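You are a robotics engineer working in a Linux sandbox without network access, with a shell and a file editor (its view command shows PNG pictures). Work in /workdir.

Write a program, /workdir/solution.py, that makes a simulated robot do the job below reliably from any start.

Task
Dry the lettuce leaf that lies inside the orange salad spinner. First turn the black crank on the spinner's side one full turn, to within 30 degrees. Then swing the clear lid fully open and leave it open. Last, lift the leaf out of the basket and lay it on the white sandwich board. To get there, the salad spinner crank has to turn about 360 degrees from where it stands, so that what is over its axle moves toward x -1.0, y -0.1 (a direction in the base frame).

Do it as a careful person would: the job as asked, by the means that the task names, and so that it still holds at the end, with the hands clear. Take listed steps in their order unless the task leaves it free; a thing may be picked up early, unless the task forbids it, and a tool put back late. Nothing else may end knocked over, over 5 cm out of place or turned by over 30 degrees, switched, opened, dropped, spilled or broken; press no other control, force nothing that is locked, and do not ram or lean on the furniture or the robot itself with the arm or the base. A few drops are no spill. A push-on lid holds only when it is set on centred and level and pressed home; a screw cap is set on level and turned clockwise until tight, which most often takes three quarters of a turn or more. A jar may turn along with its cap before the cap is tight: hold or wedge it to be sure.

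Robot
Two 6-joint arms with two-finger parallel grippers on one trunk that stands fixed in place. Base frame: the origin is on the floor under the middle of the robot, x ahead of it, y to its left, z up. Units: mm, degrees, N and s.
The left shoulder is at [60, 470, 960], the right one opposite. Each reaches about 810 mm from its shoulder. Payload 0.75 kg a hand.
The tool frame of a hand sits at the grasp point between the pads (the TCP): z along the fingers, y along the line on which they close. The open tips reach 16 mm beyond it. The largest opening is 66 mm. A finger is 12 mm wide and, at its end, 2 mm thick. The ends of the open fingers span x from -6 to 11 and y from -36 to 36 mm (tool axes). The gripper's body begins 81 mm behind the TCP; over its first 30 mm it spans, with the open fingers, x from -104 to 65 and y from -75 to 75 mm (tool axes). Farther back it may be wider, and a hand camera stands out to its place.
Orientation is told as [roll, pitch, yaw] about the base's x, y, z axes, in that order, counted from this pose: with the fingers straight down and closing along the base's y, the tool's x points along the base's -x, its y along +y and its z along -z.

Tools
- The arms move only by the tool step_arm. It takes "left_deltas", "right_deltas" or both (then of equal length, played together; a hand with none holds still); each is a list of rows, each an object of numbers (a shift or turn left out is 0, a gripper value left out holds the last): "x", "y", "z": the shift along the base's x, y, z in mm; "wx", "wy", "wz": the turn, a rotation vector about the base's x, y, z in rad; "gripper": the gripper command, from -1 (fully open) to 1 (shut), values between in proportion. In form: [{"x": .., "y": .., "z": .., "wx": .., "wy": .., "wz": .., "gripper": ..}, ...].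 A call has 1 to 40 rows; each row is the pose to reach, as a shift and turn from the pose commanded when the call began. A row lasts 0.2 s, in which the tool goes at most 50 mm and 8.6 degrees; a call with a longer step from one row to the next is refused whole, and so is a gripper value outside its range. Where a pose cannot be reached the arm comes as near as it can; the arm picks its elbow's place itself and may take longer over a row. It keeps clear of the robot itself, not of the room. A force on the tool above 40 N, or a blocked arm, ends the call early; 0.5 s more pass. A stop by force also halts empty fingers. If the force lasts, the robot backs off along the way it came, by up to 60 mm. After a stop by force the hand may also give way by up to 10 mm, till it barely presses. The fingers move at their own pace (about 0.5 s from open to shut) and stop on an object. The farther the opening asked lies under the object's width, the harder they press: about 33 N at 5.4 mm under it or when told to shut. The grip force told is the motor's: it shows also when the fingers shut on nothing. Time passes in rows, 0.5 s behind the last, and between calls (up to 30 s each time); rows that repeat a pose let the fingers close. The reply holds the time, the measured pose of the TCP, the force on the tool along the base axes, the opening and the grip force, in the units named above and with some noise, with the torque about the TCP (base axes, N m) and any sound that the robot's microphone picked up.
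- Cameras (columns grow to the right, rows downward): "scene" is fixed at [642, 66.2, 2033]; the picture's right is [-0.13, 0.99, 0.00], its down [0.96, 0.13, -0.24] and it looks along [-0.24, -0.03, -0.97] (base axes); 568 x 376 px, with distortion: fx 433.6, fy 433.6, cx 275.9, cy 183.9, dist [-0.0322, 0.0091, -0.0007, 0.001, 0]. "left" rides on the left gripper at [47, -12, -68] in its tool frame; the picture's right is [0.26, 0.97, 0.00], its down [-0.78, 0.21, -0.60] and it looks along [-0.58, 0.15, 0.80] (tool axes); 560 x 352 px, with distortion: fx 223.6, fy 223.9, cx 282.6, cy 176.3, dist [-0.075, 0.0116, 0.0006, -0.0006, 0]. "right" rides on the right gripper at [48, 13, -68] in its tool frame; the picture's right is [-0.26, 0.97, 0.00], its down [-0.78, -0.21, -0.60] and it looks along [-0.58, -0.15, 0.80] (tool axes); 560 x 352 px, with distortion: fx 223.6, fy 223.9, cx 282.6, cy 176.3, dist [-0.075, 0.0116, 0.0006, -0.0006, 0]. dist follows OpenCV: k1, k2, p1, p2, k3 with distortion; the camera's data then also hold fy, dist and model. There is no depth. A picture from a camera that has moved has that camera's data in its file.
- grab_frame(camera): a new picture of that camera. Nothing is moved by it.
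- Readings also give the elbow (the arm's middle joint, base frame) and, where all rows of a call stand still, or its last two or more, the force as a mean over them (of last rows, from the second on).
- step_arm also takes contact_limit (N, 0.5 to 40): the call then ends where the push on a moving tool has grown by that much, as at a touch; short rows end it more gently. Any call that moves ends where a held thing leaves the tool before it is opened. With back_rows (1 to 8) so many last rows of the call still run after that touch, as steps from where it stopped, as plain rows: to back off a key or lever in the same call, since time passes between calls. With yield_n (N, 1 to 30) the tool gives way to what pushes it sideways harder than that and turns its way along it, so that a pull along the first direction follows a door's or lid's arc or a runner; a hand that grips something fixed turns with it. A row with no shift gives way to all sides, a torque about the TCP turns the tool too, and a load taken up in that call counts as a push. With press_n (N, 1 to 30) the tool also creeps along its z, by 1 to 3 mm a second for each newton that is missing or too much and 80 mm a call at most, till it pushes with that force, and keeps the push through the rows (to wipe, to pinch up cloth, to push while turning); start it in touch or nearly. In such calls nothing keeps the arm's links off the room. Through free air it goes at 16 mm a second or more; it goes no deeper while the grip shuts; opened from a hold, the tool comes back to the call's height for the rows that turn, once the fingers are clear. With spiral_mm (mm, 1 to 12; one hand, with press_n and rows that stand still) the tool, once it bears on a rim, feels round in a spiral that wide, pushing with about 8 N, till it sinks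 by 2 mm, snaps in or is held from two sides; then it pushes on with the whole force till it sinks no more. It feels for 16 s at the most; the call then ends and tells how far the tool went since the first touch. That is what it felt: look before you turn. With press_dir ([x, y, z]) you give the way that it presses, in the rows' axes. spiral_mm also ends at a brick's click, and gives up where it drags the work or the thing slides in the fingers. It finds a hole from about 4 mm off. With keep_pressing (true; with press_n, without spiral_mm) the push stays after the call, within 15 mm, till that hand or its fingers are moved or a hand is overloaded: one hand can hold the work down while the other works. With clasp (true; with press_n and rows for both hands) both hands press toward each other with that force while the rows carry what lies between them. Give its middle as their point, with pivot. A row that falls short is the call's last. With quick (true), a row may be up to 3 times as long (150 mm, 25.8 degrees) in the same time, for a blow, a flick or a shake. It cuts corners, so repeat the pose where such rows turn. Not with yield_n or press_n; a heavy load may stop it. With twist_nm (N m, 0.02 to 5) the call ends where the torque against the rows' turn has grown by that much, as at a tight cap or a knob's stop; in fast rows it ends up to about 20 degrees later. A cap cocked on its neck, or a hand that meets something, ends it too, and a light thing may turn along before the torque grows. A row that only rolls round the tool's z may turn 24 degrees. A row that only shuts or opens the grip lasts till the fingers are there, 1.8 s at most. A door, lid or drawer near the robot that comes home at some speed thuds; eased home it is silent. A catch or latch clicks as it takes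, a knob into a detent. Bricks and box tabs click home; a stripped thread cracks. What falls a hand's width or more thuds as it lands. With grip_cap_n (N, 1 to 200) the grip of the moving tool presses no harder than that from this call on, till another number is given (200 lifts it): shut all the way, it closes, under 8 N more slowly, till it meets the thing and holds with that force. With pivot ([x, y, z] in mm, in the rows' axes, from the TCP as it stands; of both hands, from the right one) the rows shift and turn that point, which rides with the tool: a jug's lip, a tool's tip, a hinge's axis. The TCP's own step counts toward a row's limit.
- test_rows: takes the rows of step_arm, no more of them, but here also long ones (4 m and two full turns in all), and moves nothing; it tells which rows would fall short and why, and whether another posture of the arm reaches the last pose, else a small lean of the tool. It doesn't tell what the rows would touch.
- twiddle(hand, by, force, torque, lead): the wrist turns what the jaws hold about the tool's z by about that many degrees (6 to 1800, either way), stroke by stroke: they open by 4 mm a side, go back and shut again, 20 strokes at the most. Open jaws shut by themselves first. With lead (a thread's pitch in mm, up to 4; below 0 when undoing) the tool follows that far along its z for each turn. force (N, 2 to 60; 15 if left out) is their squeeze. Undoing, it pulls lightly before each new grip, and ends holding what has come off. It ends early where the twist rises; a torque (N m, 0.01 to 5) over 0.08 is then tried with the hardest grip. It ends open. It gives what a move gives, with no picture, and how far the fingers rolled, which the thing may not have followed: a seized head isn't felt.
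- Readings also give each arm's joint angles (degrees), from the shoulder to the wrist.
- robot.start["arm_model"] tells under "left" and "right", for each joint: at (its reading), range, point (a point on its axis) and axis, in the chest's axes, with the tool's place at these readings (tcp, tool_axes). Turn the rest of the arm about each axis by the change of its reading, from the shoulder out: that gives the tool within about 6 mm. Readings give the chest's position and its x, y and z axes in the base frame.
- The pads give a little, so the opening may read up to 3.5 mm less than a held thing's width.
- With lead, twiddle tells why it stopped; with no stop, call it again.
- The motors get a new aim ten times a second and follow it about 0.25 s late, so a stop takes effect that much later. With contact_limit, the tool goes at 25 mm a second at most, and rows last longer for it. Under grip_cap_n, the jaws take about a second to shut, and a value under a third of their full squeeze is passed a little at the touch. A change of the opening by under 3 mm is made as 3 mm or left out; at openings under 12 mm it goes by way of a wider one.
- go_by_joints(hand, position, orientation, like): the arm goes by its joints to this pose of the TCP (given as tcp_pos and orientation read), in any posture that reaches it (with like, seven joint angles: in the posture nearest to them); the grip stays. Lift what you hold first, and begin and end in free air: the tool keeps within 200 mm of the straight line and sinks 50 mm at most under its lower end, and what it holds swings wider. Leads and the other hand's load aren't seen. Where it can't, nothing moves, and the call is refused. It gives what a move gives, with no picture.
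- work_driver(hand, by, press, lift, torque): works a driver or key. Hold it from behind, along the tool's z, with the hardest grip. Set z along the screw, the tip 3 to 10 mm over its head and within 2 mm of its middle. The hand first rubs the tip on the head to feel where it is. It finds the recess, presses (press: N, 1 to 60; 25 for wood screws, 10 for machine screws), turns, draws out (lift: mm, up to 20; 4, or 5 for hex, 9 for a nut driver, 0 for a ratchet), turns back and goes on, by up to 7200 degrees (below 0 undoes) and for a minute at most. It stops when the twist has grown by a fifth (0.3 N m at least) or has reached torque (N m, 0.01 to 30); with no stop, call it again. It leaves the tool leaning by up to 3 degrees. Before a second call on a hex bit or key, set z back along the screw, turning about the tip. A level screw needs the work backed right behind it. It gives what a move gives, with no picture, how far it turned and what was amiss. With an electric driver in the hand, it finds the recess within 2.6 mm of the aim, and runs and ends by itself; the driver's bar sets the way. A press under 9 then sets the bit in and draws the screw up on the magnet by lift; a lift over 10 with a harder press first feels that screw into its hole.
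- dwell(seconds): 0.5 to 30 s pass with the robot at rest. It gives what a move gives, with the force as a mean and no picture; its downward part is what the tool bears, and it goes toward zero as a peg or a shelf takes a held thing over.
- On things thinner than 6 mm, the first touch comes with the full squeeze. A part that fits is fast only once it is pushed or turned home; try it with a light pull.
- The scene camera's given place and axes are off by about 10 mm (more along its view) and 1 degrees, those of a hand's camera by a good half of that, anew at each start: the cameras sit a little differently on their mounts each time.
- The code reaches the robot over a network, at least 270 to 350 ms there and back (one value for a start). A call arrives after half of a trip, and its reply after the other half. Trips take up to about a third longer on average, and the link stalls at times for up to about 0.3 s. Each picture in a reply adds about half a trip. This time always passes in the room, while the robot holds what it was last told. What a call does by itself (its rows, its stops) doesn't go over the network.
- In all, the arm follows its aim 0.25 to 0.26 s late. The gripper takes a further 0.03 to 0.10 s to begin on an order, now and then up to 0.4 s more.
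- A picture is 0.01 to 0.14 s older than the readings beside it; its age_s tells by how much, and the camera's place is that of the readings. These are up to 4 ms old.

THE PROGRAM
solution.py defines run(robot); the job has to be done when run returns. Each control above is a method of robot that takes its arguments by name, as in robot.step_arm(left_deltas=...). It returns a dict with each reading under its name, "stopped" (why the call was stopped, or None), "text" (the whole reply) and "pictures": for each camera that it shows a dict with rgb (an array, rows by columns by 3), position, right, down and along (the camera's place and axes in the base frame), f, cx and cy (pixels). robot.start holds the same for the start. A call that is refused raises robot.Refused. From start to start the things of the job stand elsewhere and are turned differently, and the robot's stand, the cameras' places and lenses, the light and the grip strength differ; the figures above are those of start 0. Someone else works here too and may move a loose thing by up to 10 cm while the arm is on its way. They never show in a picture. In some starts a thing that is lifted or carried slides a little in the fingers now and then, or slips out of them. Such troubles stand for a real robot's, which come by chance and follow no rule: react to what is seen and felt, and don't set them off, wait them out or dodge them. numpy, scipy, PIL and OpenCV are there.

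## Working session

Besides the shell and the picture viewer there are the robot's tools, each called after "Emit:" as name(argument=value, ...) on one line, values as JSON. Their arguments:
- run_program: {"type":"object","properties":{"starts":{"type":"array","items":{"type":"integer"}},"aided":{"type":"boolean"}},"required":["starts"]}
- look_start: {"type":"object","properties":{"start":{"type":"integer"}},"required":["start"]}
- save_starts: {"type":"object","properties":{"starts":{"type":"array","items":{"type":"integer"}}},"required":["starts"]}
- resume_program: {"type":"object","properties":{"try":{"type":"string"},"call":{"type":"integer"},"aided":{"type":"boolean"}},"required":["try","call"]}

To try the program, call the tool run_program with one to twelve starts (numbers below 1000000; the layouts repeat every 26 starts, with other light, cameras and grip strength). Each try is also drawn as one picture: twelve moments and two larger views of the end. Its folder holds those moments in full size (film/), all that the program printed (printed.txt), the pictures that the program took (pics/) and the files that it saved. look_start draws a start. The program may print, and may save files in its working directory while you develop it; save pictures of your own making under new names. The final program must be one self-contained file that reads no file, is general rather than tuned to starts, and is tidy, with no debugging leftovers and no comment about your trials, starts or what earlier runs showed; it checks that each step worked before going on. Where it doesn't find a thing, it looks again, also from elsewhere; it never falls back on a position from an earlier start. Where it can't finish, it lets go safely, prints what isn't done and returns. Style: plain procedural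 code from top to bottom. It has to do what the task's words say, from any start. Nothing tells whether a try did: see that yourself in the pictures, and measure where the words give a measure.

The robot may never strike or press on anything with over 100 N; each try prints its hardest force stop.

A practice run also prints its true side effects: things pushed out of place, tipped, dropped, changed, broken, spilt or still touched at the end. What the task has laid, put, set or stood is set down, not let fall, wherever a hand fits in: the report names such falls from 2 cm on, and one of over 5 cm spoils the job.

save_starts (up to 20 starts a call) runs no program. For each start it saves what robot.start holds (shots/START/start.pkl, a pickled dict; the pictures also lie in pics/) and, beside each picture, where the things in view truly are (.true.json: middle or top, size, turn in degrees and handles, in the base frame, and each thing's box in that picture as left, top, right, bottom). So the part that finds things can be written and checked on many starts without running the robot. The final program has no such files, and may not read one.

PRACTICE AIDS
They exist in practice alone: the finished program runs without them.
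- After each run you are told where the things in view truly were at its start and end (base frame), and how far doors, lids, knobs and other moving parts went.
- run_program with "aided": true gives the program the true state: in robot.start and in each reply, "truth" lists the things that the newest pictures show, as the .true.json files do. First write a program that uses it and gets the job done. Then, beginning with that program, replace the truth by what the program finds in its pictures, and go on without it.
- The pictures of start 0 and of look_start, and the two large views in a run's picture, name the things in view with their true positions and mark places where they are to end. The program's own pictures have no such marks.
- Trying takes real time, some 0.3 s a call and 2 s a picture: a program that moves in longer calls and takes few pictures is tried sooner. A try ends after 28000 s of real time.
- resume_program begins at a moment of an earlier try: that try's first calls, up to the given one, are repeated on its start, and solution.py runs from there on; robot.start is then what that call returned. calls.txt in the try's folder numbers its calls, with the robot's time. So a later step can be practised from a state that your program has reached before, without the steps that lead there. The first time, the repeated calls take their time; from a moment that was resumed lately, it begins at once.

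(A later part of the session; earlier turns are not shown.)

```bash
cd /workdir && cat src/g_lid.py src/h_leaf.py src/i_run.py
```

```text
# ---------------------------------------------------------------- the lid

# The rows of a lid course at which lifting, closing in, unhooking and pushing end.
LID_STAGES = (16, 24, 30, 62)


def lid_course(side, finger, slant, late_slant, late_pitch, end_place, end_heading, end_pitch):
    """Rows of lid angle, TCP, tool axes and opening that swing the lid open.

    The knob cannot be held all the way, and the lid drops when let go. So one finger hooks
    under the knob's head from the given side and lifts, the other closes in under the rim and
    takes the lid over, and then pushes it past its balance.
    """
    level = 90 - 90 * side * finger
    keys = np.array([[0, slant, 22, 18, 0, OPEN],
                     [25, late_slant, late_pitch, 60, 0, OPEN],
                     [25, late_slant, late_pitch, 60, 0, 32 + late_pitch],
                     [25, late_slant, late_pitch, 60, 22, 32 + late_pitch]])
    rows = np.arange(LID_STAGES[2] + 1)
    angle, slants, pitch, roll, back, opening = (
        np.interp(rows, [0, *LID_STAGES[:3]], column) for column in keys.T)
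    R = turn("y", angle) @ aimed(-side * slants, pitch, level + side * roll)
    hook = [KNOB_X, 0, 191.5] - 7 * turn("z", -side * slant)[:, 0] + np.outer(back, [0.2, side, 0])
    p = with_lid(angle, hook) - apply(R, fingertip(finger, opening))

    part = np.linspace(0, 1, LID_STAGES[3] - LID_STAGES[2] + 1)[1:]
    push_angle = angle[-1] + part * (99 - angle[-1])
    push_opening = np.minimum(opening[-1] + 130 * part, OPEN)
    end_R = aimed(-side * end_heading, end_pitch, level + side * (90 - end_place))
    push_R = from_vector(np.outer(part, to_vector(end_R @ R[-1].T))) @ R[-1]
    x, y, z = with_lid(-angle[-1], p[-1] + R[-1] @ fingertip(-finger, opening[-1]))
    first_place = np.degrees(np.arctan2(side * y, -x))
    place = np.radians(first_place + part**2 * (end_place - first_place))
    early = np.minimum(4 * part, 1)
    out = np.hypot(x, y) + early * (115 - np.hypot(x, y))
    prop = np.c_[-out * np.cos(place), side * out * np.sin(place), z + early * (BOWL_TOP - 2 - z)]
    push_p = with_lid(push_angle, prop) - apply(push_R, fingertip(-finger, push_opening))
    return (np.r_[angle, push_angle], np.r_[p, push_p], np.r_[R, push_R],
            np.r_[opening, push_opening])


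def plan_lid(job):
    """The hand and course that leave the joints and the hand the most room, or None."""
    random = np.random.default_rng(1)
    count = 2500
    slant = random.uniform(38, 76, count)
    choices = np.c_[random.choice([-1, 1], (count, 2)), slant,
                    np.maximum(slant + random.uniform(-16, 4, count), 30),
                    random.uniform([5, 15, -50, -15], [15, 70, 60, 25], (count, 4))]
    angle, p, R, _ = map(np.array, zip(*(lid_course(*choice) for choice in choices)))
    ranked = []
    for hand in HANDS:
        q = joints_for(job, hand, p, R)
        room = ease(q).min(1)
        steps = abs(np.diff(q, axis=1)).max(2)
        merit = (np.minimum(room, 12) - 0.15 * abs(slant - 54) - 0.05 * choices[:, 5]
                 - 0.06 * steps[:, :LID_STAGES[2]].sum(1) - 0.02 * steps.sum(1))
        ranked += [(merit[k], hand, k) for k in np.flatnonzero((room > 0) & (steps.max(1) < 12))]
    for _, hand, k in sorted(ranked, reverse=True)[:150]:
        q = joints_for(job, hand, p[k], R[k])
        if clearance(job, hand, q, ignore=("lid", "knob", "bowl"), lid=angle[k]).min() > 12:
            return hand, choices[k]
    return None


def measure_lid(job, camera, angles):
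    """The lid's angle by its knob or its disc, starting from each of some angles, or None."""
    view = take_view(job, camera)
    assume(job, "lid", angles[0], [6])
    results = []
    for moved in ([2, 2, 0, 0.7], [25, 25, 0, 8]):
        P = loosened(job["P"], "spinner", moved)
        for angle in angles:
            guess = guessed(job["x"], "lid", angle)
            names = spinner_parts(guess)
            result = fit(guess, P, view, names + ("disc",) if angle > 30 else names)
            proof = max(share(result, "knob"), angle > 30 and share(result, "disc") + 0.1)
            if proof > 0.5 and share(result, *names) > 0.4:
                results.append((proof, result))
        if results:
            accept(job, max(results, key=lambda pair: pair[0])[1])
            return job["x"][AT["lid"]][0]
    return None


def hook_knob(job, hand, p, R):
    """Slide a fingertip under the knob's head, looking on the way."""
    back = -unit(R[:, 2] * [1, 1, 0])
    stations = [p + 35 * back + [0, 0, 40], p + 35 * back + [0, 0, 10], p + 18 * back, p]
    if not travel(job, hand, joints_for(job, hand, stations[0], R)):
        return False
    for here, onward, step in zip(stations, stations[1:], (10, 6, 4)):
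        if not look(job, hand) or length(read_pose(job, hand)[0] - here) > 2.5 * step + 5:
            return False
        if not (glide if onward is p else glide_freely)(job, hand, onward, R, step):
            return False
    return True


def swing_lid(job, hand, choice):
    """Hook the knob, see that the lid comes along, swing it over and draw the hand back."""
    angle, p, R, opening = lid_course(*choice)
    if hook_knob(job, hand, p[0], R[0]):
        path = joints_for(job, hand, p, R)
        stops = (0, 8, 40, len(path) - 1)
        for first, last in zip(stops, stops[1:]):
            went = follow(job, hand, path[first + 1:last + 1], opening[first + 1:last + 1])
            if went and last == stops[-1]:
                glide(job, hand, p[-1] - 50 * R[-1, :, 2], R[-1])
                return
            seen = measure_lid(job, hand, (angle[last], 0))
            if seen is not None and seen < 4 and first > 0:
                break
            if not went or (seen is not None and seen < 4):
                follow(job, hand, path[last::-1], opening[last::-1])
                break
    here, R = read_pose(job, hand)
    glide(job, hand, here - 35 * R[:, 2], R, 8)


def check_lid(job, hand):
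    """Whether the lid, left to itself, stands open or has fallen shut; None if not seen."""
    angle = measure_lid(job, "scene", (LID_OPEN, 0))
    for seed, (height, steep) in enumerate(((300, 35), (200, 55), (330, 20))):
        if angle is None and overlook(job, hand, np.array([60, 0, height]), 330, steep, seed):
            angle = measure_lid(job, hand, (LID_OPEN, 0))
    if angle is None and park(job, hand):
        angle = measure_lid(job, "scene", (LID_OPEN, 0))
    if angle is not None and angle < 20:
        assume(job, "lid", 0, SPREAD["lid"])
    return angle


def open_lid(job):
    for _ in range(4):
        plan = plan_lid(job)
        if not plan or not survey(job, plan[0]):
            return False
        hand, choice = plan_lid(job) or plan
        if hand == job["hand"]:
            swing_lid(job, hand, choice)
            angle = check_lid(job, hand)
            if angle is None or angle > LID_OPEN - 7:
                return angle is not None
    return False


def keep_lid_open(job):
    angle = check_lid(job, job["hand"])
    return angle is not None and (angle > LID_OPEN - 7 or open_lid(job))


# ---------------------------------------------------------------- the leaf

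HOVER = np.array([0, 0, 28.0])
GROUND = ("floor", "table", "things on the table")


def hold_pose(leaf, offset, roll, lean):
    """The tool pose whose fingertips take a leaf (x, y, z, turn) by its two long edges."""
    axes = turn("z", leaf[..., 3])
    R = axes @ turn("y", lean) @ DOWN @ turn("z", roll)
    height = 1.5 - LEAF_HALF[2] + 4 * abs(np.sin(np.radians(lean)))
    tips = leaf[..., :3] + offset * axes[..., 0] + np.multiply.outer(height, [0, 0, 1])
    return tips - R @ fingertip(0, 0), R


def plan_lay(job, hand, start, offset, roll, lean):
    """Merit, tool pose and pose above it of the best way to lay the leaf down, or None.

    Where reach is short the hand leans farther, and the leaf pivots flat as it is set down.
    Where that is not enough, the leaf goes as far as it can, for the other hand to take it on.
    """
    random = np.random.default_rng(2)
    origin, axes = pose_of(job["x"], "board")
    spots = random.uniform([-150, -80, 0, -180], [120, 115, 0, 180], (15000, 4))
    off_middle = length(spots[:, :2] / BOARD_HALF)
    spots[:, :3] = origin + spots[:, :3] @ axes.T + [0, 0, LEAF_HALF[2]]
    extra = 45 * random.uniform(-1, 1, len(spots)) * random.integers(0, 2, len(spots))
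    p, R = hold_pose(spots, offset, roll, lean + extra)
    above = p + 2 * HOVER - 25 * R[..., 2]
    down, low, up = (joints_for(job, hand, place, R) for place in (p, p + HOVER, above))
    room = np.where(abs(lean + extra) < 54, np.minimum(ease(down), ease(up)), -np.inf)
    margin = leaf_margin(job["x"], spots)
    merit = (np.minimum(room, 12) + 0.3 * np.minimum(margin, 40) + 15 * (margin > 5)
             - 6 * off_middle - 0.3 * abs(extra) - 0.03 * abs(up - start).max(1))
    ranked = np.argsort(-merit)
    ranked = ranked[room[ranked] > 0][:250]
    gap = clearance(job, hand, np.array([down[ranked], low[ranked]]), ("table",)).min(0)
    gap = np.minimum(gap + 10, clearance(job, hand, up[ranked]))
    options = [(merit[k] + 0.4 * min(free, 40), k) for k, free in zip(ranked, gap) if free > 20]
    if not options:
        return None
    best, k = max(options)
    return best, (p[k], R[k]), (above[k], R[k])


def plan_lift(job, hand, p, R, opening=OPEN):
    """Merit and top pose of the best straight way up from a pose over the leaf, or None."""
    random = np.random.default_rng(3)
    rise = BOWL_TOP - BASKET_FLOOR + 5 if length(p[:2]) < BOWL_RADIUS else 30
    change = random.uniform(-1, 1, (120, 6)) * np.linspace(0, 1, 120)[:, None]**0.5
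    part = np.linspace(0, 1, 9)[1:, None, None]
    way_p = p + part * (change[:, :3] * [70, 70, 0] + [0, 0, rise])
    way_R = from_vector((22 * part * change[:, 3:]).reshape(-1, 3)).reshape(8, -1, 3, 3) @ R
    q = joints_for(job, hand, way_p, way_R)
    load = (leaf_corners(job["x"][AT["leaf"]]) + HOVER - p) @ R * (opening > 0)
    wall = gaps(way_p[..., None, :] + load @ flip(way_R), 0, LID_OPEN)["bowl"].min(-1)
    room, gap = ease(q).min(0), clearance(job, hand, q, opening=opening).min(0)
    merit = (np.minimum(room, 12) + np.minimum(gap, 22) - length(change[:, 3:])
             + 0.3 * np.minimum(wall[3:].min(0), 25))
    merit[(room < -3) | (gap < 4) | (wall.min(0) < -3) | (wall[-1] < 15)] = -np.inf
    k = merit.argmax()
    return (merit[k], way_p[-1, k], way_R[-1, k]) if np.isfinite(merit[k]) else None


def plan_pick(job, seed):
    """Merit, hand, hold and top pose that best suit both taking and laying the leaf, or None.

    The seed varies the choice among nearly equal holds.
    """
    holds = np.mgrid[-24:25:12, 0:181:180, -45:46:7.5].reshape(3, -1).T
    p, R = map(np.array, zip(*(hold_pose(job["x"][AT["leaf"]], *hold) for hold in holds)))
    whim = np.random.default_rng(seed).uniform(0, seed, len(holds))
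    ranked, options = [], []
    for hand in HANDS:
        q = joints_for(job, hand, p, R)
        room, gap = ease(q), clearance(job, hand, q, GROUND)
        merit = (np.minimum(room, 12) + np.minimum(gap, 22) - abs(holds) @ [0.3, 0, 0.1]
                 + 6 * (hand == job["hand"]) + whim)
        ranked += [(merit[k], hand, k) for k in np.flatnonzero((room > 0) & (gap > 4))]
    for merit, hand, k in sorted(ranked, reverse=True):
        start = joints_for(job, hand, p[k], R[k])
        lay = len(options) < 10 and plan_lay(job, hand, start, *holds[k])
        lift = lay and plan_lift(job, hand, p[k] + HOVER, R[k])
        if lift:
            options.append((merit + lay[0] + lift[0], hand, holds[k], lift[1:]))
    return max(options, key=lambda option: option[0], default=None)


def plan_carry(job, hand, p, R):
    """A joint path that takes the leaf to a pose, or None.

    If it can, it keeps the leaf low and level, and away from the table's edge and the crank.
    """
    random = np.random.default_rng(5)
    start, goal = read_joints(job, hand), joints_for(job, hand, p, R)
    part = np.linspace(0, 1, 31)[:, None, None]
    direct_p, direct_R = pose_at(job, hand, start + part * (goal - start))
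    early, late, tilt = random.uniform(-1, 1, (3, 1500, 3)) * np.linspace(0, 1, 1500)[:, None]**0.5
    over = np.r_[p[:2], max(p[2], direct_p[0, 0, 2])]
    way_p = ((1 - part)**3 * direct_p[0] + part**3 * p + 3 * part * (1 - part)
             * ((1 - part) * ((direct_p[0] + over) / 2 + 120 * early) + part * (over + 120 * late)))
    way_R = from_vector((25 * np.sin(np.pi * part) * tilt).reshape(-1, 3))
    way_R = way_R.reshape(len(part), -1, 3, 3) @ direct_R
    q = joints_for(job, hand, way_p, way_R)
    slope = length((way_R @ flip(direct_R[0]))[..., :2, 2])
    x, y, z = np.moveaxis(way_p, -1, 0)
    near_edge, over_crank = np.maximum(-80 - x, 0), np.maximum(80 - abs(x), 0) * (abs(y + 200) < 85)
    cost = (z + 150 * slope + 3 * near_edge + 3 * over_crank).mean(0)
    usable = np.flatnonzero((ease(q).min(0) > -5) & (abs(np.diff(q, axis=0)).max((0, 2)) < 14))
    for k in usable[np.argsort(cost[usable])]:
        if is_clear(job, hand, q[:, k], 22):
            return q[1:, k]
    return plan_way(job, hand, goal)


def plan_push(job, start, end):
    """Hand, TCPs, tool axes and top pose that lead the shut fingertips along a line, or None."""
    random = np.random.default_rng(4)
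    R = aimed(*random.uniform([-180, 45, -180], [180, 90, 180], (4000, 3)).T)
    p = np.array([start, end])[:, None] - R @ fingertip(0, 0)
    ranked = []
    for hand in HANDS:
        q = joints_for(job, hand, p, R)
        room = ease(q).min(0)
        usable = np.flatnonzero(room > 0)
        gap = clearance(job, hand, q[:, usable], GROUND + ("bowl",), opening=0).min(0)
        ranked += [(min(room[k], 12) + min(free, 20) + 6 * (hand == job["hand"]), hand, k)
                   for k, free in zip(usable, gap) if free > 4]
    for _, hand, k in sorted(ranked, reverse=True)[:25]:
        lift = plan_lift(job, hand, p[0, k] + HOVER, R[k], 0)
        if lift:
            return hand, p[:, k], R[k], lift[1:]
    return None


def plan_nudge(job):
    """A short push that brings the leaf to where the hand has room to take it, or None."""
    leaf = job["x"][AT["leaf"]]
    options = []
    for axis, sign in ((1, 1), (1, -1), (0, 1), (0, -1)):
        way = sign * turn("z", leaf[3])[:, axis]
        edge = leaf[:3] - LEAF_HALF[axis] * way
        start = edge - way * np.clip(gaps(edge, 0, LID_OPEN)["bowl"] / 2, 4, 12)
        for distance in (25, 45, 65, 90):
            after = leaf + np.r_[distance * way, 0]
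            toward_edge = way[0] < 0 and after[0] < -100
            if gaps(leaf_corners(after), 0, LID_OPEN)["bowl"].min() > 0 and not toward_edge:
                pick = plan_pick(dict(job, x=guessed(job["x"], "leaf", after)), 0)
                merit = pick[0] - 0.1 * distance if pick else -100 - length(after[:2])
                options.append((merit, start, edge + (distance - 4) * way))
    for _, start, end in sorted(options, key=lambda option: -option[0]):
        push = plan_push(job, start, end)
        if push:
            return push
    return None


def plan_topple(job):
    """A push that lays a leaf flat which stands on its edge, away from the bowl's wall, or None."""
    leaf, axes = pose_of(job["x"], "leaf")
    ways = np.outer([1, -1], axes[:, 1])
    way = ways[gaps(leaf + 45 * ways, 0, LID_OPEN)["bowl"].argmax()]
    return plan_push(job, *(leaf + [0, 0, 18] + np.outer([-22, 20], way)))


def holding(job, hand):
    return abs(job["reply"][hand + "_opening"] - 2 * LEAF_HALF[1] + 2) < 5


def sink(job, hand, p, R, slack):
    """Go down slowly. True if the hand ends less than slack above the pose."""
    return glide(job, hand, p, R, 2) and read_pose(job, hand)[0][2] - p[2] < slack


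def straddle_leaf(job, hand, hold):
    """Lower the open fingers beside the leaf, once the camera shows them centred just above it.

    They have only 3 mm to spare, so each correction comes from above, with the same friction.
    """
    for attempt in range(8):
        if not find_leaf(job, take_view(job, hand)):
            return False
        p, R = hold_pose(job["x"][AT["leaf"]], *hold)
        here, axes = read_pose(job, hand)
        miss = here - p + (axes - R) @ fingertip(0, 0)
        if length(miss[:2]) > 16 or length(to_vector(R @ axes.T)) > 12:
            return False
        if attempt and abs(miss @ R[:, 1]) < 0.7 + 0.15 * attempt:
            if sink(job, hand, p + 0.2 * HOVER, R, 3):
                return sink(job, hand, p, R, 1.2) or sink(job, hand, p - [0, 0, 1.5], R, 6)
        if attempt and not glide(job, hand, p + HOVER, R, 5):
            return False
        if not glide_freely(job, hand, p + 0.6 * HOVER, R, 3):
            return False
    return False


def reach_top(job, hand, top):
    """Go to the top of a way down, and see that the spinner is still under it."""
    if not travel(job, hand, joints_for(job, hand, *top)):
        return False
    look(job, hand)
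    return length(read_pose(job, hand)[0] - top[0]) < 15 and glide(job, hand, *top)


def nudge_leaf(job, hand, p, R, top):
    """Reach down beside the leaf and, if it still lies there, push it along."""
    before = job["x"][AT["leaf"]]
    if reach_top(job, hand, top):
        set_grip(job, hand, 0)
        if glide(job, hand, p[0] + HOVER, R):
            find_leaf(job, take_view(job, hand))
            if length(job["x"][AT["leaf"]] - before) < 10 and glide(job, hand, p[0], R, 4):
                glide(job, hand, p[1], R, 4)
            glide(job, hand, p[0] + HOVER, R, 8)
        glide(job, hand, *top)


def pick_leaf(job, hand, hold, top):
    """Reach down, take the leaf and come back up, with or without it."""
    p, R = hold_pose(job["x"][AT["leaf"]], *hold)
    if not reach_top(job, hand, top):
        return False
    if glide_freely(job, hand, p + HOVER, R) and straddle_leaf(job, hand, hold):
        set_grip(job, hand, 0)
        if not holding(job, hand):
            release(job, hand)
    here, axes = read_pose(job, hand)
    load = (leaf_corners(job["x"][AT["leaf"]]) - here) @ axes
    glide(job, hand, np.r_[here[:2], p[2] + HOVER[2]], axes, 5)
    glide(job, hand, *top, 9)
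    if holding(job, hand):
        job["load"][hand] = load
    return holding(job, hand)


def carry_leaf(job, hand, pose, top):
    """Bring the leaf by way of the top pose to just over the pose that sets it down."""
    path = plan_carry(job, hand, *top)
    down = joints_for(job, hand, *between(top, (pose[0] + HOVER, pose[1]), 10))
    if path is None or not follow(job, hand, np.vstack([path, down])):
        return False
    trim_command(job, hand, down[-1])
    return holding(job, hand)


def lay_leaf(job, hand, hold, top):
    """Carry the leaf over the board, see that the board is still there, and set the leaf down.

    If there is no way on, the leaf is set down at the last place that it was over.
    """
    pose, carried = hold_pose(job["x"][AT["leaf"]], *hold), False
    for _ in range(3):
        board = job["x"][AT["board"]]
        lay = holding(job, hand) and plan_lay(job, hand, read_joints(job, hand), *hold)
        if lay and carry_leaf(job, hand, *lay[1:]):
            pose, top, carried = lay[1], lay[2], True
            find_board(job, [take_view(job, "scene")])
            if length(job["x"][AT["board"]] - board) < 20:
                break
    there = length(read_pose(job, hand)[0] - pose[0] - HOVER) < 20
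    if not holding(job, hand) or not (there or carry_leaf(job, hand, pose, top)):
        return False
    lowered = glide(job, hand, *pose, 5) and holding(job, hand)
    release(job, hand)
    glide(job, hand, pose[0] + HOVER, pose[1], 8)
    glide(job, hand, *top)
    return lowered and carried


def locate_leaf(job):
    """Find the board and the leaf in the scene, or else with a hand's camera from above them."""
    hand = job["hand"]
    release(job, hand)
    park(job, hand)
    basket = np.array([0, 0, BASKET_FLOOR])
    lookouts = [None, (basket, 330, 62), (BESIDE_CRANK, 420, 45), (BESIDE_CRANK, 330, 56),
                (basket, 330, 52), (BESIDE_CRANK, 360, 30)]
    views, board = [], False
    for seed, lookout in enumerate(lookouts):
        if not lookout or overlook(job, hand, *lookout, seed):
            views.append(take_view(job, hand if lookout else "scene"))
            track(job, views[-1])
            board = board or find_board(job, views)
            if board and any(find_leaf(job, view, 0.68) for view in views[::-1]):
                return True
    if not board and not find_board(job, views, 0.42):
        return False
    return any(find_leaf(job, view, 0.5, lying) for lying in (True, False) for view in views[::-1])


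def move_leaf(job):
    """Take the leaf from wherever it lies to the board, until it is seen lying where it was laid.

    A leaf that could first be laid only near the board's edge is passed on toward the middle.
    """
    laid, layings, misses = False, 0, 0
    for attempt in range(14):
        if not locate_leaf(job):
            return False
        leaf, board = job["x"][AT["leaf"]], job["x"][AT["board"]]
        flat = abs(abs(job["x"][AT["roll of the leaf"]][0]) - 90) > 45
        done = laid and flat and leaf_margin(job["x"], leaf) > 0
        if done and (layings > 1 or length(leaf[:2] - board[:2]) < 95):
            return True
        pick = flat and misses < 3 and plan_pick(job, attempt)
        plan = pick[1:] if pick else not done and (plan_nudge(job) if flat else plan_topple(job))
        if not plan:
            return done
        if plan[0] != job["hand"]:
            survey(job, plan[0])
        elif pick:
            laid = pick_leaf(job, *plan) and lay_leaf(job, *plan)
            layings, misses = (layings + 1, 0) if laid else (layings, misses + 1)
        else:
            nudge_leaf(job, *plan)
            laid, misses = False, 0
    return False


# ---------------------------------------------------------------- the job

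def new_job(robot):
    """What the program keeps: the last reply, the estimate, and each hand's command and load."""
    job = {"robot": robot, "reply": robot.start, "hand": None, "x": np.zeros(ENDS[-1]),
           "P": np.diag(np.concatenate(list(SPREAD.values()))**2),
           "home": {}, "last look": {}, "command": {}, "mount": {}, "load": {}}
    job["x"][AT["spinner"]] = [0, 0, TABLE_HEIGHT, 0]
    for hand in HANDS:
        q = job["home"][hand] = job["last look"][hand] = read_joints(job, hand)
        p, R = arm_chain(hand, q)[2:]
        picture = robot.start["pictures"][hand]
        job["mount"][hand] = ((picture["position"] - p) @ R, R.T @ picture_axes(picture))
        job["command"][hand] = arm_chain(hand, q - 0.8 * dead_band(q)[0])[2:]
        job["load"][hand] = np.zeros((0, 3))
    return job


def run(robot):
    job = new_job(robot)
    steps = [(locate_spinner, "finding the salad spinner"),
             (calibrate_cameras, "calibrating the hand cameras"),
             (turn_crank, "turning the crank"),
             (open_lid, "opening the lid"),
             (move_leaf, "laying the leaf on the board"),
             (keep_lid_open, "seeing that the lid has stayed open")]
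    while steps and steps[0][0](job):
        steps.pop(0)
    for hand in HANDS:
        release(job, hand)
        park(job, hand)
    print("Not done: " + ", ".join(name for _, name in steps) if steps else "Done.")
```

Emit:
run_program(starts=[213,214,215,216,217,218,219,220,221,222,223,224], aided=false)

```text
start 213: the program ran to its end; ended at 295 s after 135 calls; force stops 0; side effects: none; picture: runs/042_start213/film.png
truly, at the start (base frame, mm): salad spinner crank middle [480.0, -24.0, 929.0], turned to -0.0 degrees (shut 0.0, open 360.0); salad spinner lid middle [496.0, 185.0, 921.0], turned to -0.0 degrees (shut 0.0, open 100.0); lettuce leaf middle [494.0, 130.0, 771.0], turned -5.0 degrees; board top [575.0, -151.0, 752.0], turned 174.0 degrees; tomato middle [360.0, 409.0, 766.0], turned -5.0 degrees
truly, at the end (base frame, mm): salad spinner crank middle [480.0, -25.0, 929.0], turned to 359.1 degrees (shut 0.0, open 360.0); salad spinner lid middle [681.0, 166.0, 1086.0], turned to 99.1 degrees (shut 0.0, open 100.0); lettuce leaf middle [508.0, -178.0, 759.0], turned 12.0 degrees; board top [575.0, -151.0, 752.0], turned 174.0 degrees; tomato middle [360.0, 409.0, 766.0], turned -5.0 degrees
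truly, parts that move: salad spinner crank turns from 0 (shut) to 360 (open) degrees: -0 at the start, -0 to 359.1 on the way, 359.1 at the end; salad spinner lid turns from 0 (shut) to 100 (open) degrees: -0 at the start, -0 to 99.1 on the way, 99.1 at the end; salad spinner basket turns from 0 (shut) to 360 (open) degrees: -0 at the start, -0 to 1795.5 on the way, 1795.3 at the end
Done.

start 214: the program ran to its end; ended at 250 s after 114 calls; force stops 0; side effects: none; picture: runs/042_start214/film.png
truly, at the start (base frame, mm): salad spinner crank middle [518.0, 62.0, 940.0], turned to -0.0 degrees (shut 0.0, open 360.0); salad spinner lid middle [525.0, 271.0, 932.0], turned to -0.0 degrees (shut 0.0, open 100.0); lettuce leaf middle [525.0, 216.0, 782.0], turned -3.0 degrees; board top [518.0, -56.0, 763.0], turned -4.0 degrees; tomato middle [378.0, 488.0, 777.0], turned -3.0 degrees
truly, at the end (base frame, mm): salad spinner crank middle [517.0, 62.0, 940.0], turned to 361.4 degrees (shut 0.0, open 360.0); salad spinner lid middle [710.0, 262.0, 1097.0], turned to 98.7 degrees (shut 0.0, open 100.0); lettuce leaf middle [465.0, -49.0, 770.0], turned 53.0 degrees; board top [518.0, -56.0, 763.0], turned -4.0 degrees; tomato middle [378.0, 488.0, 777.0], turned -3.0 degrees
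truly, parts that move: salad spinner crank turns from 0 (shut) to 360 (open) degrees: -0 at the start, -0.4 to 361.4 on the way, 361.4 at the end; salad spinner lid turns from 0 (shut) to 100 (open) degrees: -0 at the start, -0 to 98.7 on the way, 98.7 at the end; salad spinner basket turns from 0 (shut) to 360 (open) degrees: -0 at the start, -1.8 to 1806.9 on the way, 1806.9 at the end
Done.

start 215: the program ran to its end; ended at 249 s after 110 calls; force stops 0; side effects: none; picture: runs/042_start215/film.png
truly, at the start (base frame, mm): salad spinner crank middle [466.0, 4.0, 933.0], turned to -0.0 degrees (shut 0.0, open 360.0); salad spinner lid middle [474.0, 213.0, 925.0], turned to -0.0 degrees (shut 0.0, open 100.0); lettuce leaf middle [474.0, 158.0, 775.0], turned -3.0 degrees; board top [479.0, -132.0, 756.0], turned 177.0 degrees; tomato middle [328.0, 431.0, 770.0], turned -3.0 degrees
truly, at the end (base frame, mm): salad spinner crank middle [465.0, 4.0, 933.0], turned to 359.3 degrees (shut 0.0, open 360.0); salad spinner lid middle [659.0, 201.0, 1090.0], turned to 98.7 degrees (shut 0.0, open 100.0); lettuce leaf middle [413.0, -84.0, 763.0], turned 51.0 degrees; board top [479.0, -132.0, 756.0], turned 177.0 degrees; tomato middle [328.0, 431.0, 770.0], turned -3.0 degrees
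truly, parts that move: salad spinner crank turns from 0 (shut) to 360 (open) degrees: -0 at the start, -0 to 359.4 on the way, 359.3 at the end; salad spinner lid turns from 0 (shut) to 100 (open) degrees: -0 at the start, -0 to 98.7 on the way, 98.7 at the end; salad spinner basket turns from 0 (shut) to 360 (open) degrees: -0 at the start, -0 to 1796.9 on the way, 1796.7 at the end
Done.

start 216: the program ran to its end; ended at 297 s after 130 calls; force stops 0; side effects: none; picture: runs/042_start216/film.png
truly, at the start (base frame, mm): salad spinner crank middle [460.0, -104.0, 942.0], turned to -0.0 degrees (shut 0.0, open 360.0); salad spinner lid middle [435.0, 104.0, 934.0], turned to -0.0 degrees (shut 0.0, open 100.0); lettuce leaf middle [444.0, 50.0, 784.0], turned 6.0 degrees; board top [494.0, -229.0, 765.0], turned -174.0 degrees; tomato middle [258.0, 297.0, 779.0], turned 6.0 degrees
truly, at the end (base frame, mm): salad spinner crank middle [461.0, -104.0, 942.0], turned to 358.2 degrees (shut 0.0, open 360.0); salad spinner lid middle [622.0, 123.0, 1098.0], turned to 99.8 degrees (shut 0.0, open 100.0); lettuce leaf middle [492.0, -248.0, 772.0], turned 47.0 degrees; board top [494.0, -229.0, 765.0], turned -174.0 degrees; tomato middle [258.0, 297.0, 779.0], turned 6.0 degrees
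truly, parts that move: salad spinner crank turns from 0 (shut) to 360 (open) degrees: -0 at the start, -0 to 358.3 on the way, 358.2 at the end; salad spinner lid turns from 0 (shut) to 100 (open) degrees: -0 at the start, -0 to 99.8 on the way, 99.8 at the end; salad spinner basket turns from 0 (shut) to 360 (open) degrees: -0 at the start, -0.1 to 1791.3 on the way, 1791.2 at the end
Done.

start 217: the program ran to its end; ended at 259 s after 114 calls; force stops 0; side effects: none; picture: runs/042_start217/film.png
truly, at the start (base frame, mm): salad spinner crank middle [523.0, 115.0, 939.0], turned to -0.0 degrees (shut 0.0, open 360.0); salad spinner lid middle [545.0, 323.0, 931.0], turned to -0.0 degrees (shut 0.0, open 100.0); lettuce leaf middle [541.0, 268.0, 781.0], turned -7.0 degrees; board top [490.0, 2.0, 762.0], turned -7.0 degrees; tomato middle [414.0, 550.0, 776.0], turned -7.0 degrees
truly, at the end (base frame, mm): salad spinner crank middle [517.0, 114.0, 939.0], turned to 359.1 degrees (shut 0.0, open 360.0); salad spinner lid middle [727.0, 297.0, 1096.0], turned to 99.4 degrees (shut 0.0, open 100.0); lettuce leaf middle [481.0, -2.0, 769.0], turned 71.0 degrees; board top [490.0, 2.0, 762.0], turned -7.0 degrees; tomato middle [414.0, 550.0, 776.0], turned -7.0 degrees
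truly, parts that move: salad spinner crank turns from 0 (shut) to 360 (open) degrees: -0 at the start, -0 to 359.1 on the way, 359.1 at the end; salad spinner lid turns from 0 (shut) to 100 (open) degrees: -0 at the start, -0 to 99.4 on the way, 99.4 at the end; salad spinner basket turns from 0 (shut) to 360 (open) degrees: -0 at the start, -0.1 to 1795.6 on the way, 1795.3 at the end
Done.

start 218: the program ran to its end; ended at 235 s after 102 calls; force stops 0; side effects: none; picture: runs/042_start218/film.png
truly, at the start (base frame, mm): salad spinner crank middle [473.0, -354.0, 942.0], turned to -0.0 degrees (shut 0.0, open 360.0); salad spinner lid middle [473.0, -145.0, 933.0], turned to -0.0 degrees (shut 0.0, open 100.0); lettuce leaf middle [475.0, -200.0, 784.0], turned -1.0 degrees; board top [451.0, -470.0, 765.0], turned -1.0 degrees; sandwich board middle [451.0, -470.0, 759.0], turned -1.0 degrees
truly, at the end (base frame, mm): salad spinner crank middle [475.0, -354.0, 942.0], turned to 357.9 degrees (shut 0.0, open 360.0); salad spinner lid middle [659.0, -148.0, 1098.0], turned to 99.4 degrees (shut 0.0, open 100.0); lettuce leaf middle [429.0, -493.0, 772.0], turned 7.0 degrees; board top [451.0, -470.0, 765.0], turned -1.0 degrees; sandwich board middle [451.0, -470.0, 759.0], turned -1.0 degrees
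truly, parts that move: salad spinner crank turns from 0 (shut) to 360 (open) degrees: -0 at the start, -0 to 358 on the way, 357.9 at the end; salad spinner lid turns from 0 (shut) to 100 (open) degrees: -0 at the start, -0 to 99.4 on the way, 99.4 at the end; salad spinner basket turns from 0 (shut) to 360 (open) degrees: -0 at the start, -0 to 1789.8 on the way, 1789.6 at the end
Done.

start 219: the program ran to its end; ended at 257 s after 125 calls; force stops 0; side effects: none; picture: runs/042_start219/film.png
truly, at the start (base frame, mm): salad spinner crank middle [480.0, -791.0, 947.0], turned to -0.0 degrees (shut 0.0, open 360.0); salad spinner lid middle [477.0, -582.0, 939.0], turned to -0.0 degrees (shut 0.0, open 100.0); lettuce leaf middle [480.0, -637.0, 789.0], turned 0.0 degrees; board top [459.0, -907.0, 770.0], turned 0.0 degrees; tomato middle [321.0, -372.0, 784.0], turned 0.0 degrees; salad spinner basket middle [480.0, -582.0, 815.0], turned to -0.0 degrees (shut 0.0, open 360.0); salad spinner middle [493.0, -595.0, 853.0], turned -90.0 degrees
truly, at the end (base frame, mm): salad spinner crank middle [476.0, -792.0, 947.0], turned to 358.6 degrees (shut 0.0, open 360.0); salad spinner lid middle [661.0, -586.0, 1104.0], turned to 99.0 degrees (shut 0.0, open 100.0); lettuce leaf middle [373.0, -912.0, 777.0], turned -7.0 degrees; board top [459.0, -907.0, 770.0], turned 0.0 degrees; tomato middle [321.0, -372.0, 784.0], turned 0.0 degrees; salad spinner basket middle [479.0, -583.0, 815.0], turned to 1793.1 degrees (shut 0.0, open 360.0); salad spinner middle [491.0, -596.0, 853.0], turned -91.0 degrees
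truly, parts that move: salad spinner crank turns from 0 (shut) to 360 (open) degrees: -0 at the start, -0 to 358.7 on the way, 358.6 at the end; salad spinner lid turns from 0 (shut) to 100 (open) degrees: -0 at the start, -0 to 99 on the way, 99 at the end; salad spinner basket turns from 0 (shut) to 360 (open) degrees: -0 at the start, -0 to 1793.5 on the way, 1793.1 at the end
Done.

start 220: the program ran to its end; ended at 281 s after 142 calls; force stops 0; side effects: none; picture: runs/042_start220/film.png
truly, at the start (base frame, mm): salad spinner crank middle [544.0, -812.0, 947.0], turned to -0.0 degrees (shut 0.0, open 360.0); salad spinner lid middle [537.0, -603.0, 939.0], turned to -0.0 degrees (shut 0.0, open 100.0); lettuce leaf middle [541.0, -658.0, 789.0], turned 1.0 degrees; board top [526.0, -928.0, 770.0], turned 1.0 degrees
truly, at the end (base frame, mm): salad spinner crank middle [546.0, -815.0, 947.0], turned to 356.1 degrees (shut 0.0, open 360.0); salad spinner lid middle [722.0, -601.0, 1104.0], turned to 100.0 degrees (shut 0.0, open 100.0); lettuce leaf middle [512.0, -931.0, 777.0], turned 73.0 degrees; board top [526.0, -928.0, 770.0], turned 1.0 degrees
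truly, parts that move: salad spinner crank turns from 0 (shut) to 360 (open) degrees: -0 at the start, -0 to 356.1 on the way, 356.1 at the end; salad spinner lid turns from 0 (shut) to 100 (open) degrees: -0 at the start, -0 to 100 on the way, 100 at the end; salad spinner basket turns from 0 (shut) to 360 (open) degrees: -0 at the start, -0 to 1780.4 on the way, 1780.4 at the end
Done.

start 221: the program ran to its end; ended at 217 s after 95 calls; force stops 0; side effects: none; picture: runs/042_start221/film.png
truly, at the start (base frame, mm): salad spinner crank middle [453.0, -316.0, 936.0], turned to -0.0 degrees (shut 0.0, open 360.0); salad spinner lid middle [467.0, -108.0, 928.0], turned to -0.0 degrees (shut 0.0, open 100.0); lettuce leaf middle [466.0, -163.0, 778.0], turned -5.0 degrees; board top [423.0, -430.0, 759.0], turned -5.0 degrees; sandwich board middle [423.0, -430.0, 754.0], turned -5.0 degrees
truly, at the end (base frame, mm): salad spinner crank middle [452.0, -316.0, 936.0], turned to 360.2 degrees (shut 0.0, open 360.0); salad spinner lid middle [654.0, -124.0, 1093.0], turned to 99.7 degrees (shut 0.0, open 100.0); lettuce leaf middle [395.0, -451.0, 766.0], turned -65.0 degrees; board top [423.0, -430.0, 759.0], turned -5.0 degrees; sandwich board middle [423.0, -430.0, 754.0], turned -5.0 degrees
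truly, parts that move: salad spinner crank turns from 0 (shut) to 360 (open) degrees: -0 at the start, -0 to 360.3 on the way, 360.2 at the end; salad spinner lid turns from 0 (shut) to 100 (open) degrees: -0 at the start, -0 to 99.7 on the way, 99.7 at the end; salad spinner basket turns from 0 (shut) to 360 (open) degrees: -0 at the start, -0 to 1801.3 on the way, 1801.1 at the end
Done.

start 222: the program ran to its end; ended at 324 s after 160 calls; force stops 0; side effects: none; picture: runs/042_start222/film.png
truly, at the start (base frame, mm): salad spinner crank middle [501.0, -94.0, 932.0], turned to -0.0 degrees (shut 0.0, open 360.0); salad spinner lid middle [474.0, 113.0, 924.0], turned to -0.0 degrees (shut 0.0, open 100.0); lettuce leaf middle [483.0, 59.0, 774.0], turned 6.0 degrees; board top [494.0, -211.0, 755.0], turned 6.0 degrees; tomato middle [294.0, 304.0, 769.0], turned 6.0 degrees
truly, at the end (base frame, mm): salad spinner crank middle [503.0, -94.0, 932.0], turned to 358.6 degrees (shut 0.0, open 360.0); salad spinner lid middle [660.0, 135.0, 1089.0], turned to 99.5 degrees (shut 0.0, open 100.0); lettuce leaf middle [463.0, -231.0, 762.0], turned 24.0 degrees; board top [494.0, -211.0, 755.0], turned 6.0 degrees; tomato middle [294.0, 304.0, 769.0], turned 6.0 degrees
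truly, parts that move: salad spinner crank turns from 0 (shut) to 360 (open) degrees: -0 at the start, -0 to 358.7 on the way, 358.6 at the end; salad spinner lid turns from 0 (shut) to 100 (open) degrees: -0 at the start, -0 to 99.5 on the way, 99.5 at the end; salad spinner basket turns from 0 (shut) to 360 (open) degrees: -0 at the start, -0 to 1793.7 on the way, 1793 at the end
Done.

start 223: the program ran to its end; ended at 260 s after 117 calls; force stops 0; side effects: none; picture: runs/042_start223/film.png
truly, at the start (base frame, mm): salad spinner crank middle [487.0, 23.0, 933.0], turned to -0.0 degrees (shut 0.0, open 360.0); salad spinner lid middle [485.0, 232.0, 925.0], turned to -0.0 degrees (shut 0.0, open 100.0); lettuce leaf middle [488.0, 177.0, 775.0], turned 0.0 degrees; board top [467.0, -93.0, 756.0], turned 0.0 degrees; tomato middle [329.0, 443.0, 770.0], turned 0.0 degrees
truly, at the end (base frame, mm): salad spinner crank middle [489.0, 23.0, 933.0], turned to 359.1 degrees (shut 0.0, open 360.0); salad spinner lid middle [672.0, 231.0, 1089.0], turned to 99.3 degrees (shut 0.0, open 100.0); lettuce leaf middle [416.0, -85.0, 763.0], turned 36.0 degrees; board top [467.0, -93.0, 756.0], turned 0.0 degrees; tomato middle [329.0, 443.0, 770.0], turned 0.0 degrees
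truly, parts that move: salad spinner crank turns from 0 (shut) to 360 (open) degrees: -0 at the start, -0 to 359.9 on the way, 359.1 at the end; salad spinner lid turns from 0 (shut) to 100 (open) degrees: -0 at the start, -0 to 99.3 on the way, 99.3 at the end; salad spinner basket turns from 0 (shut) to 360 (open) degrees: -0 at the start, -0.2 to 1799.7 on the way, 1795.3 at the end
Done.

start 224: the program ran to its end; ended at 265 s after 125 calls; force stops 0; side effects: none; picture: runs/042_start224/film.png
truly, at the start (base frame, mm): salad spinner crank middle [472.0, 152.0, 929.0], turned to -0.0 degrees (shut 0.0, open 360.0); salad spinner lid middle [453.0, 360.0, 920.0], turned to -0.0 degrees (shut 0.0, open 100.0); lettuce leaf middle [460.0, 306.0, 771.0], turned 4.0 degrees; board top [460.0, 35.0, 752.0], turned 4.0 degrees; tomato middle [281.0, 558.0, 766.0], turned 4.0 degrees; salad spinner basket middle [456.0, 361.0, 797.0], turned to -0.0 degrees (shut 0.0, open 360.0); salad spinner middle [469.0, 349.0, 835.0], turned -86.0 degrees
truly, at the end (base frame, mm): salad spinner crank middle [472.0, 152.0, 929.0], turned to 360.2 degrees (shut 0.0, open 360.0); salad spinner lid middle [640.0, 374.0, 1085.0], turned to 99.5 degrees (shut 0.0, open 100.0); lettuce leaf middle [391.0, 9.0, 759.0], turned 6.0 degrees; board top [460.0, 35.0, 752.0], turned 4.0 degrees; tomato middle [281.0, 558.0, 766.0], turned 4.0 degrees; salad spinner basket middle [456.0, 360.0, 797.0], turned to 1801.2 degrees (shut 0.0, open 360.0); salad spinner middle [470.0, 349.0, 835.0], turned -86.0 degrees
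truly, parts that move: salad spinner crank turns from 0 (shut) to 360 (open) degrees: -0 at the start, -0 to 360.3 on the way, 360.2 at the end; salad spinner lid turns from 0 (shut) to 100 (open) degrees: -0 at the start, -0 to 99.5 on the way, 99.5 at the end; salad spinner basket turns from 0 (shut) to 360 (open) degrees: -0 at the start, -0 to 1801.3 on the way, 1801.2 at the end
Done.
```

View /workdir/runs/042_start213/film.png

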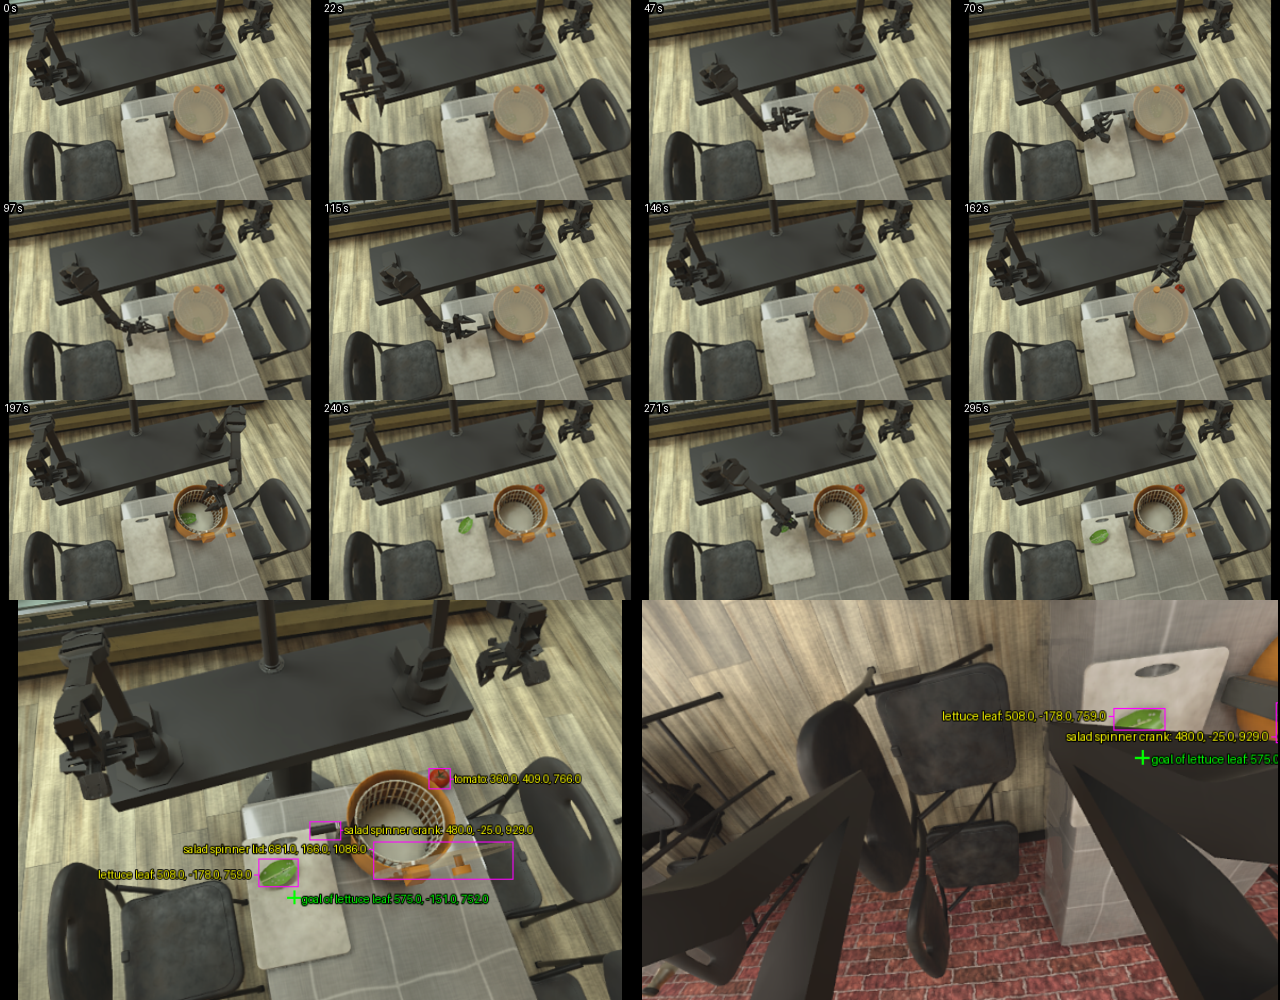

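View /workdir/runs/042_start222/film.png

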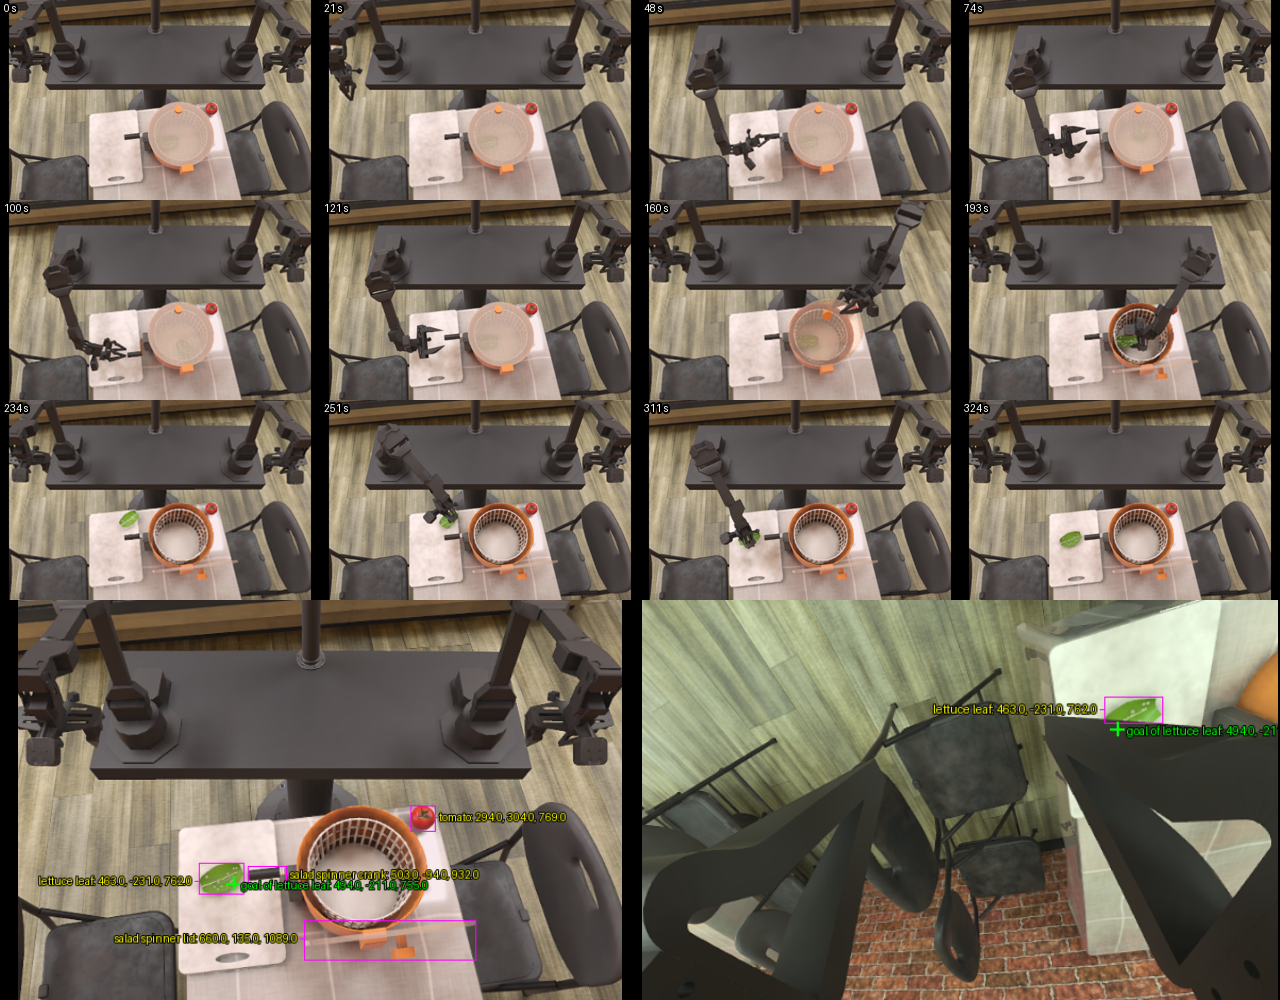

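```bash
cd /workdir && cat runs/042_start222/calls.txt | cut -c1-150 | tail -100; ls runs/042_start222 runs/042_start222/pics | head -100
```

```text
61 140.3 s grab_frame
62 140.9 s grab_frame
63 143.0 s step_arm
64 143.3 s grab_frame
65 143.9 s grab_frame
66 145.9 s step_arm
67 146.3 s grab_frame
68 147.0 s grab_frame
69 149.4 s step_arm
70 151.8 s step_arm
71 152.2 s grab_frame
72 160.2 s step_arm
73 160.5 s grab_frame
74 166.4 s step_arm
75 168.3 s step_arm
76 168.6 s grab_frame
77 170.3 s step_arm
78 171.6 s step_arm
79 175.9 s step_arm
80 176.2 s grab_frame
81 182.4 s step_arm
82 182.8 s grab_frame
83 183.5 s grab_frame
84 184.9 s step_arm
85 188.6 s step_arm
86 188.9 s grab_frame
87 191.1 s step_arm
88 191.4 s grab_frame
89 193.1 s step_arm
90 194.6 s step_arm
91 195.0 s grab_frame
92 197.0 s step_arm
93 198.6 s step_arm
94 199.0 s grab_frame
95 201.6 s step_arm
96 203.2 s step_arm
97 204.5 s step_arm
98 205.9 s step_arm
99 208.0 s step_arm
100 212.7 s step_arm
101 220.9 s step_arm
102 221.2 s grab_frame
103 223.8 s step_arm
104 225.0 s step_arm
105 226.7 s step_arm
106 228.5 s step_arm
107 234.1 s step_arm
108 235.1 s step_arm
109 235.4 s grab_frame
110 240.2 s step_arm
111 240.5 s grab_frame
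112 241.2 s grab_frame
113 245.0 s step_arm
114 245.4 s grab_frame
115 250.5 s step_arm
116 250.8 s grab_frame
117 251.5 s grab_frame
118 252.8 s step_arm
119 254.2 s step_arm
120 254.6 s grab_frame
121 256.7 s step_arm
122 257.0 s grab_frame
123 258.9 s step_arm
124 260.6 s step_arm
125 260.9 s grab_frame
126 262.8 s step_arm
127 264.5 s step_arm
128 264.8 s grab_frame
129 267.3 s step_arm
130 268.8 s step_arm
131 270.6 s step_arm
132 272.7 s step_arm
133 274.0 s step_arm
134 275.3 s step_arm
135 279.4 s step_arm
136 280.4 s step_arm
137 280.8 s grab_frame
138 285.8 s step_arm
139 286.8 s step_arm
140 287.2 s grab_frame
141 287.9 s grab_frame
142 289.1 s step_arm
143 290.6 s step_arm
144 290.9 s grab_frame
145 293.1 s step_arm
146 293.4 s grab_frame
147 295.8 s step_arm
148 297.3 s step_arm
149 298.7 s step_arm
150 300.8 s step_arm
151 302.4 s step_arm
152 310.6 s step_arm
153 310.9 s grab_frame
154 313.4 s step_arm
155 314.6 s step_arm
156 316.3 s step_arm
157 318.1 s step_arm
158 322.0 s step_arm
159 322.3 s grab_frame
160 323.4 s grab_frame
runs/042_start222:
calls.txt
film
film.png
pics
printed.txt
solution.py

runs/042_start222/pics:
000_left.json
000_left.png
000_right.json
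000_right.png
000_scene.json
000_scene.png
001_scene.json
001_scene.png
004_left.json
004_left.png
006_left.json
006_left.png
013_right.json
013_right.png
015_right.json
015_right.png
021_scene.json
021_scene.png
022_right.json
022_right.png
025_scene.json
025_scene.png
026_right.json
026_right.png
028_right.json
028_right.png
036_scene.json
036_scene.png
037_right.json
037_right.png
040_scene.json
040_scene.png
041_right.json
041_right.png
043_right.json
043_right.png
051_scene.json
051_scene.png
052_right.json
052_right.png
056_scene.json
056_scene.png
057_right.json
057_right.png
059_right.json
059_right.png
067_scene.json
067_scene.png
068_right.json
068_right.png
073_scene.json
073_scene.png
074_left.json
074_left.png
076_scene.json
076_scene.png
077_left.json
077_left.png
079_scene.json
079_scene.png
080_left.json
080_left.png
082_scene.json
082_scene.png
083_left.json
083_left.png
086_left.json
086_left.png
089_left.json
089_left.png
092_scene.json
092_scene.png
096_scene.json
096_scene.png
098_scene.json
098_scene.png
099_left.json
099_left.png
102_left.json
102_left.png
104_left.json
104_left.png
108_left.json
108_left.png
111_left.json
111_left.png
121_scene.json
121_scene.png
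129_scene.json
129_scene.png
131_scene.json
```

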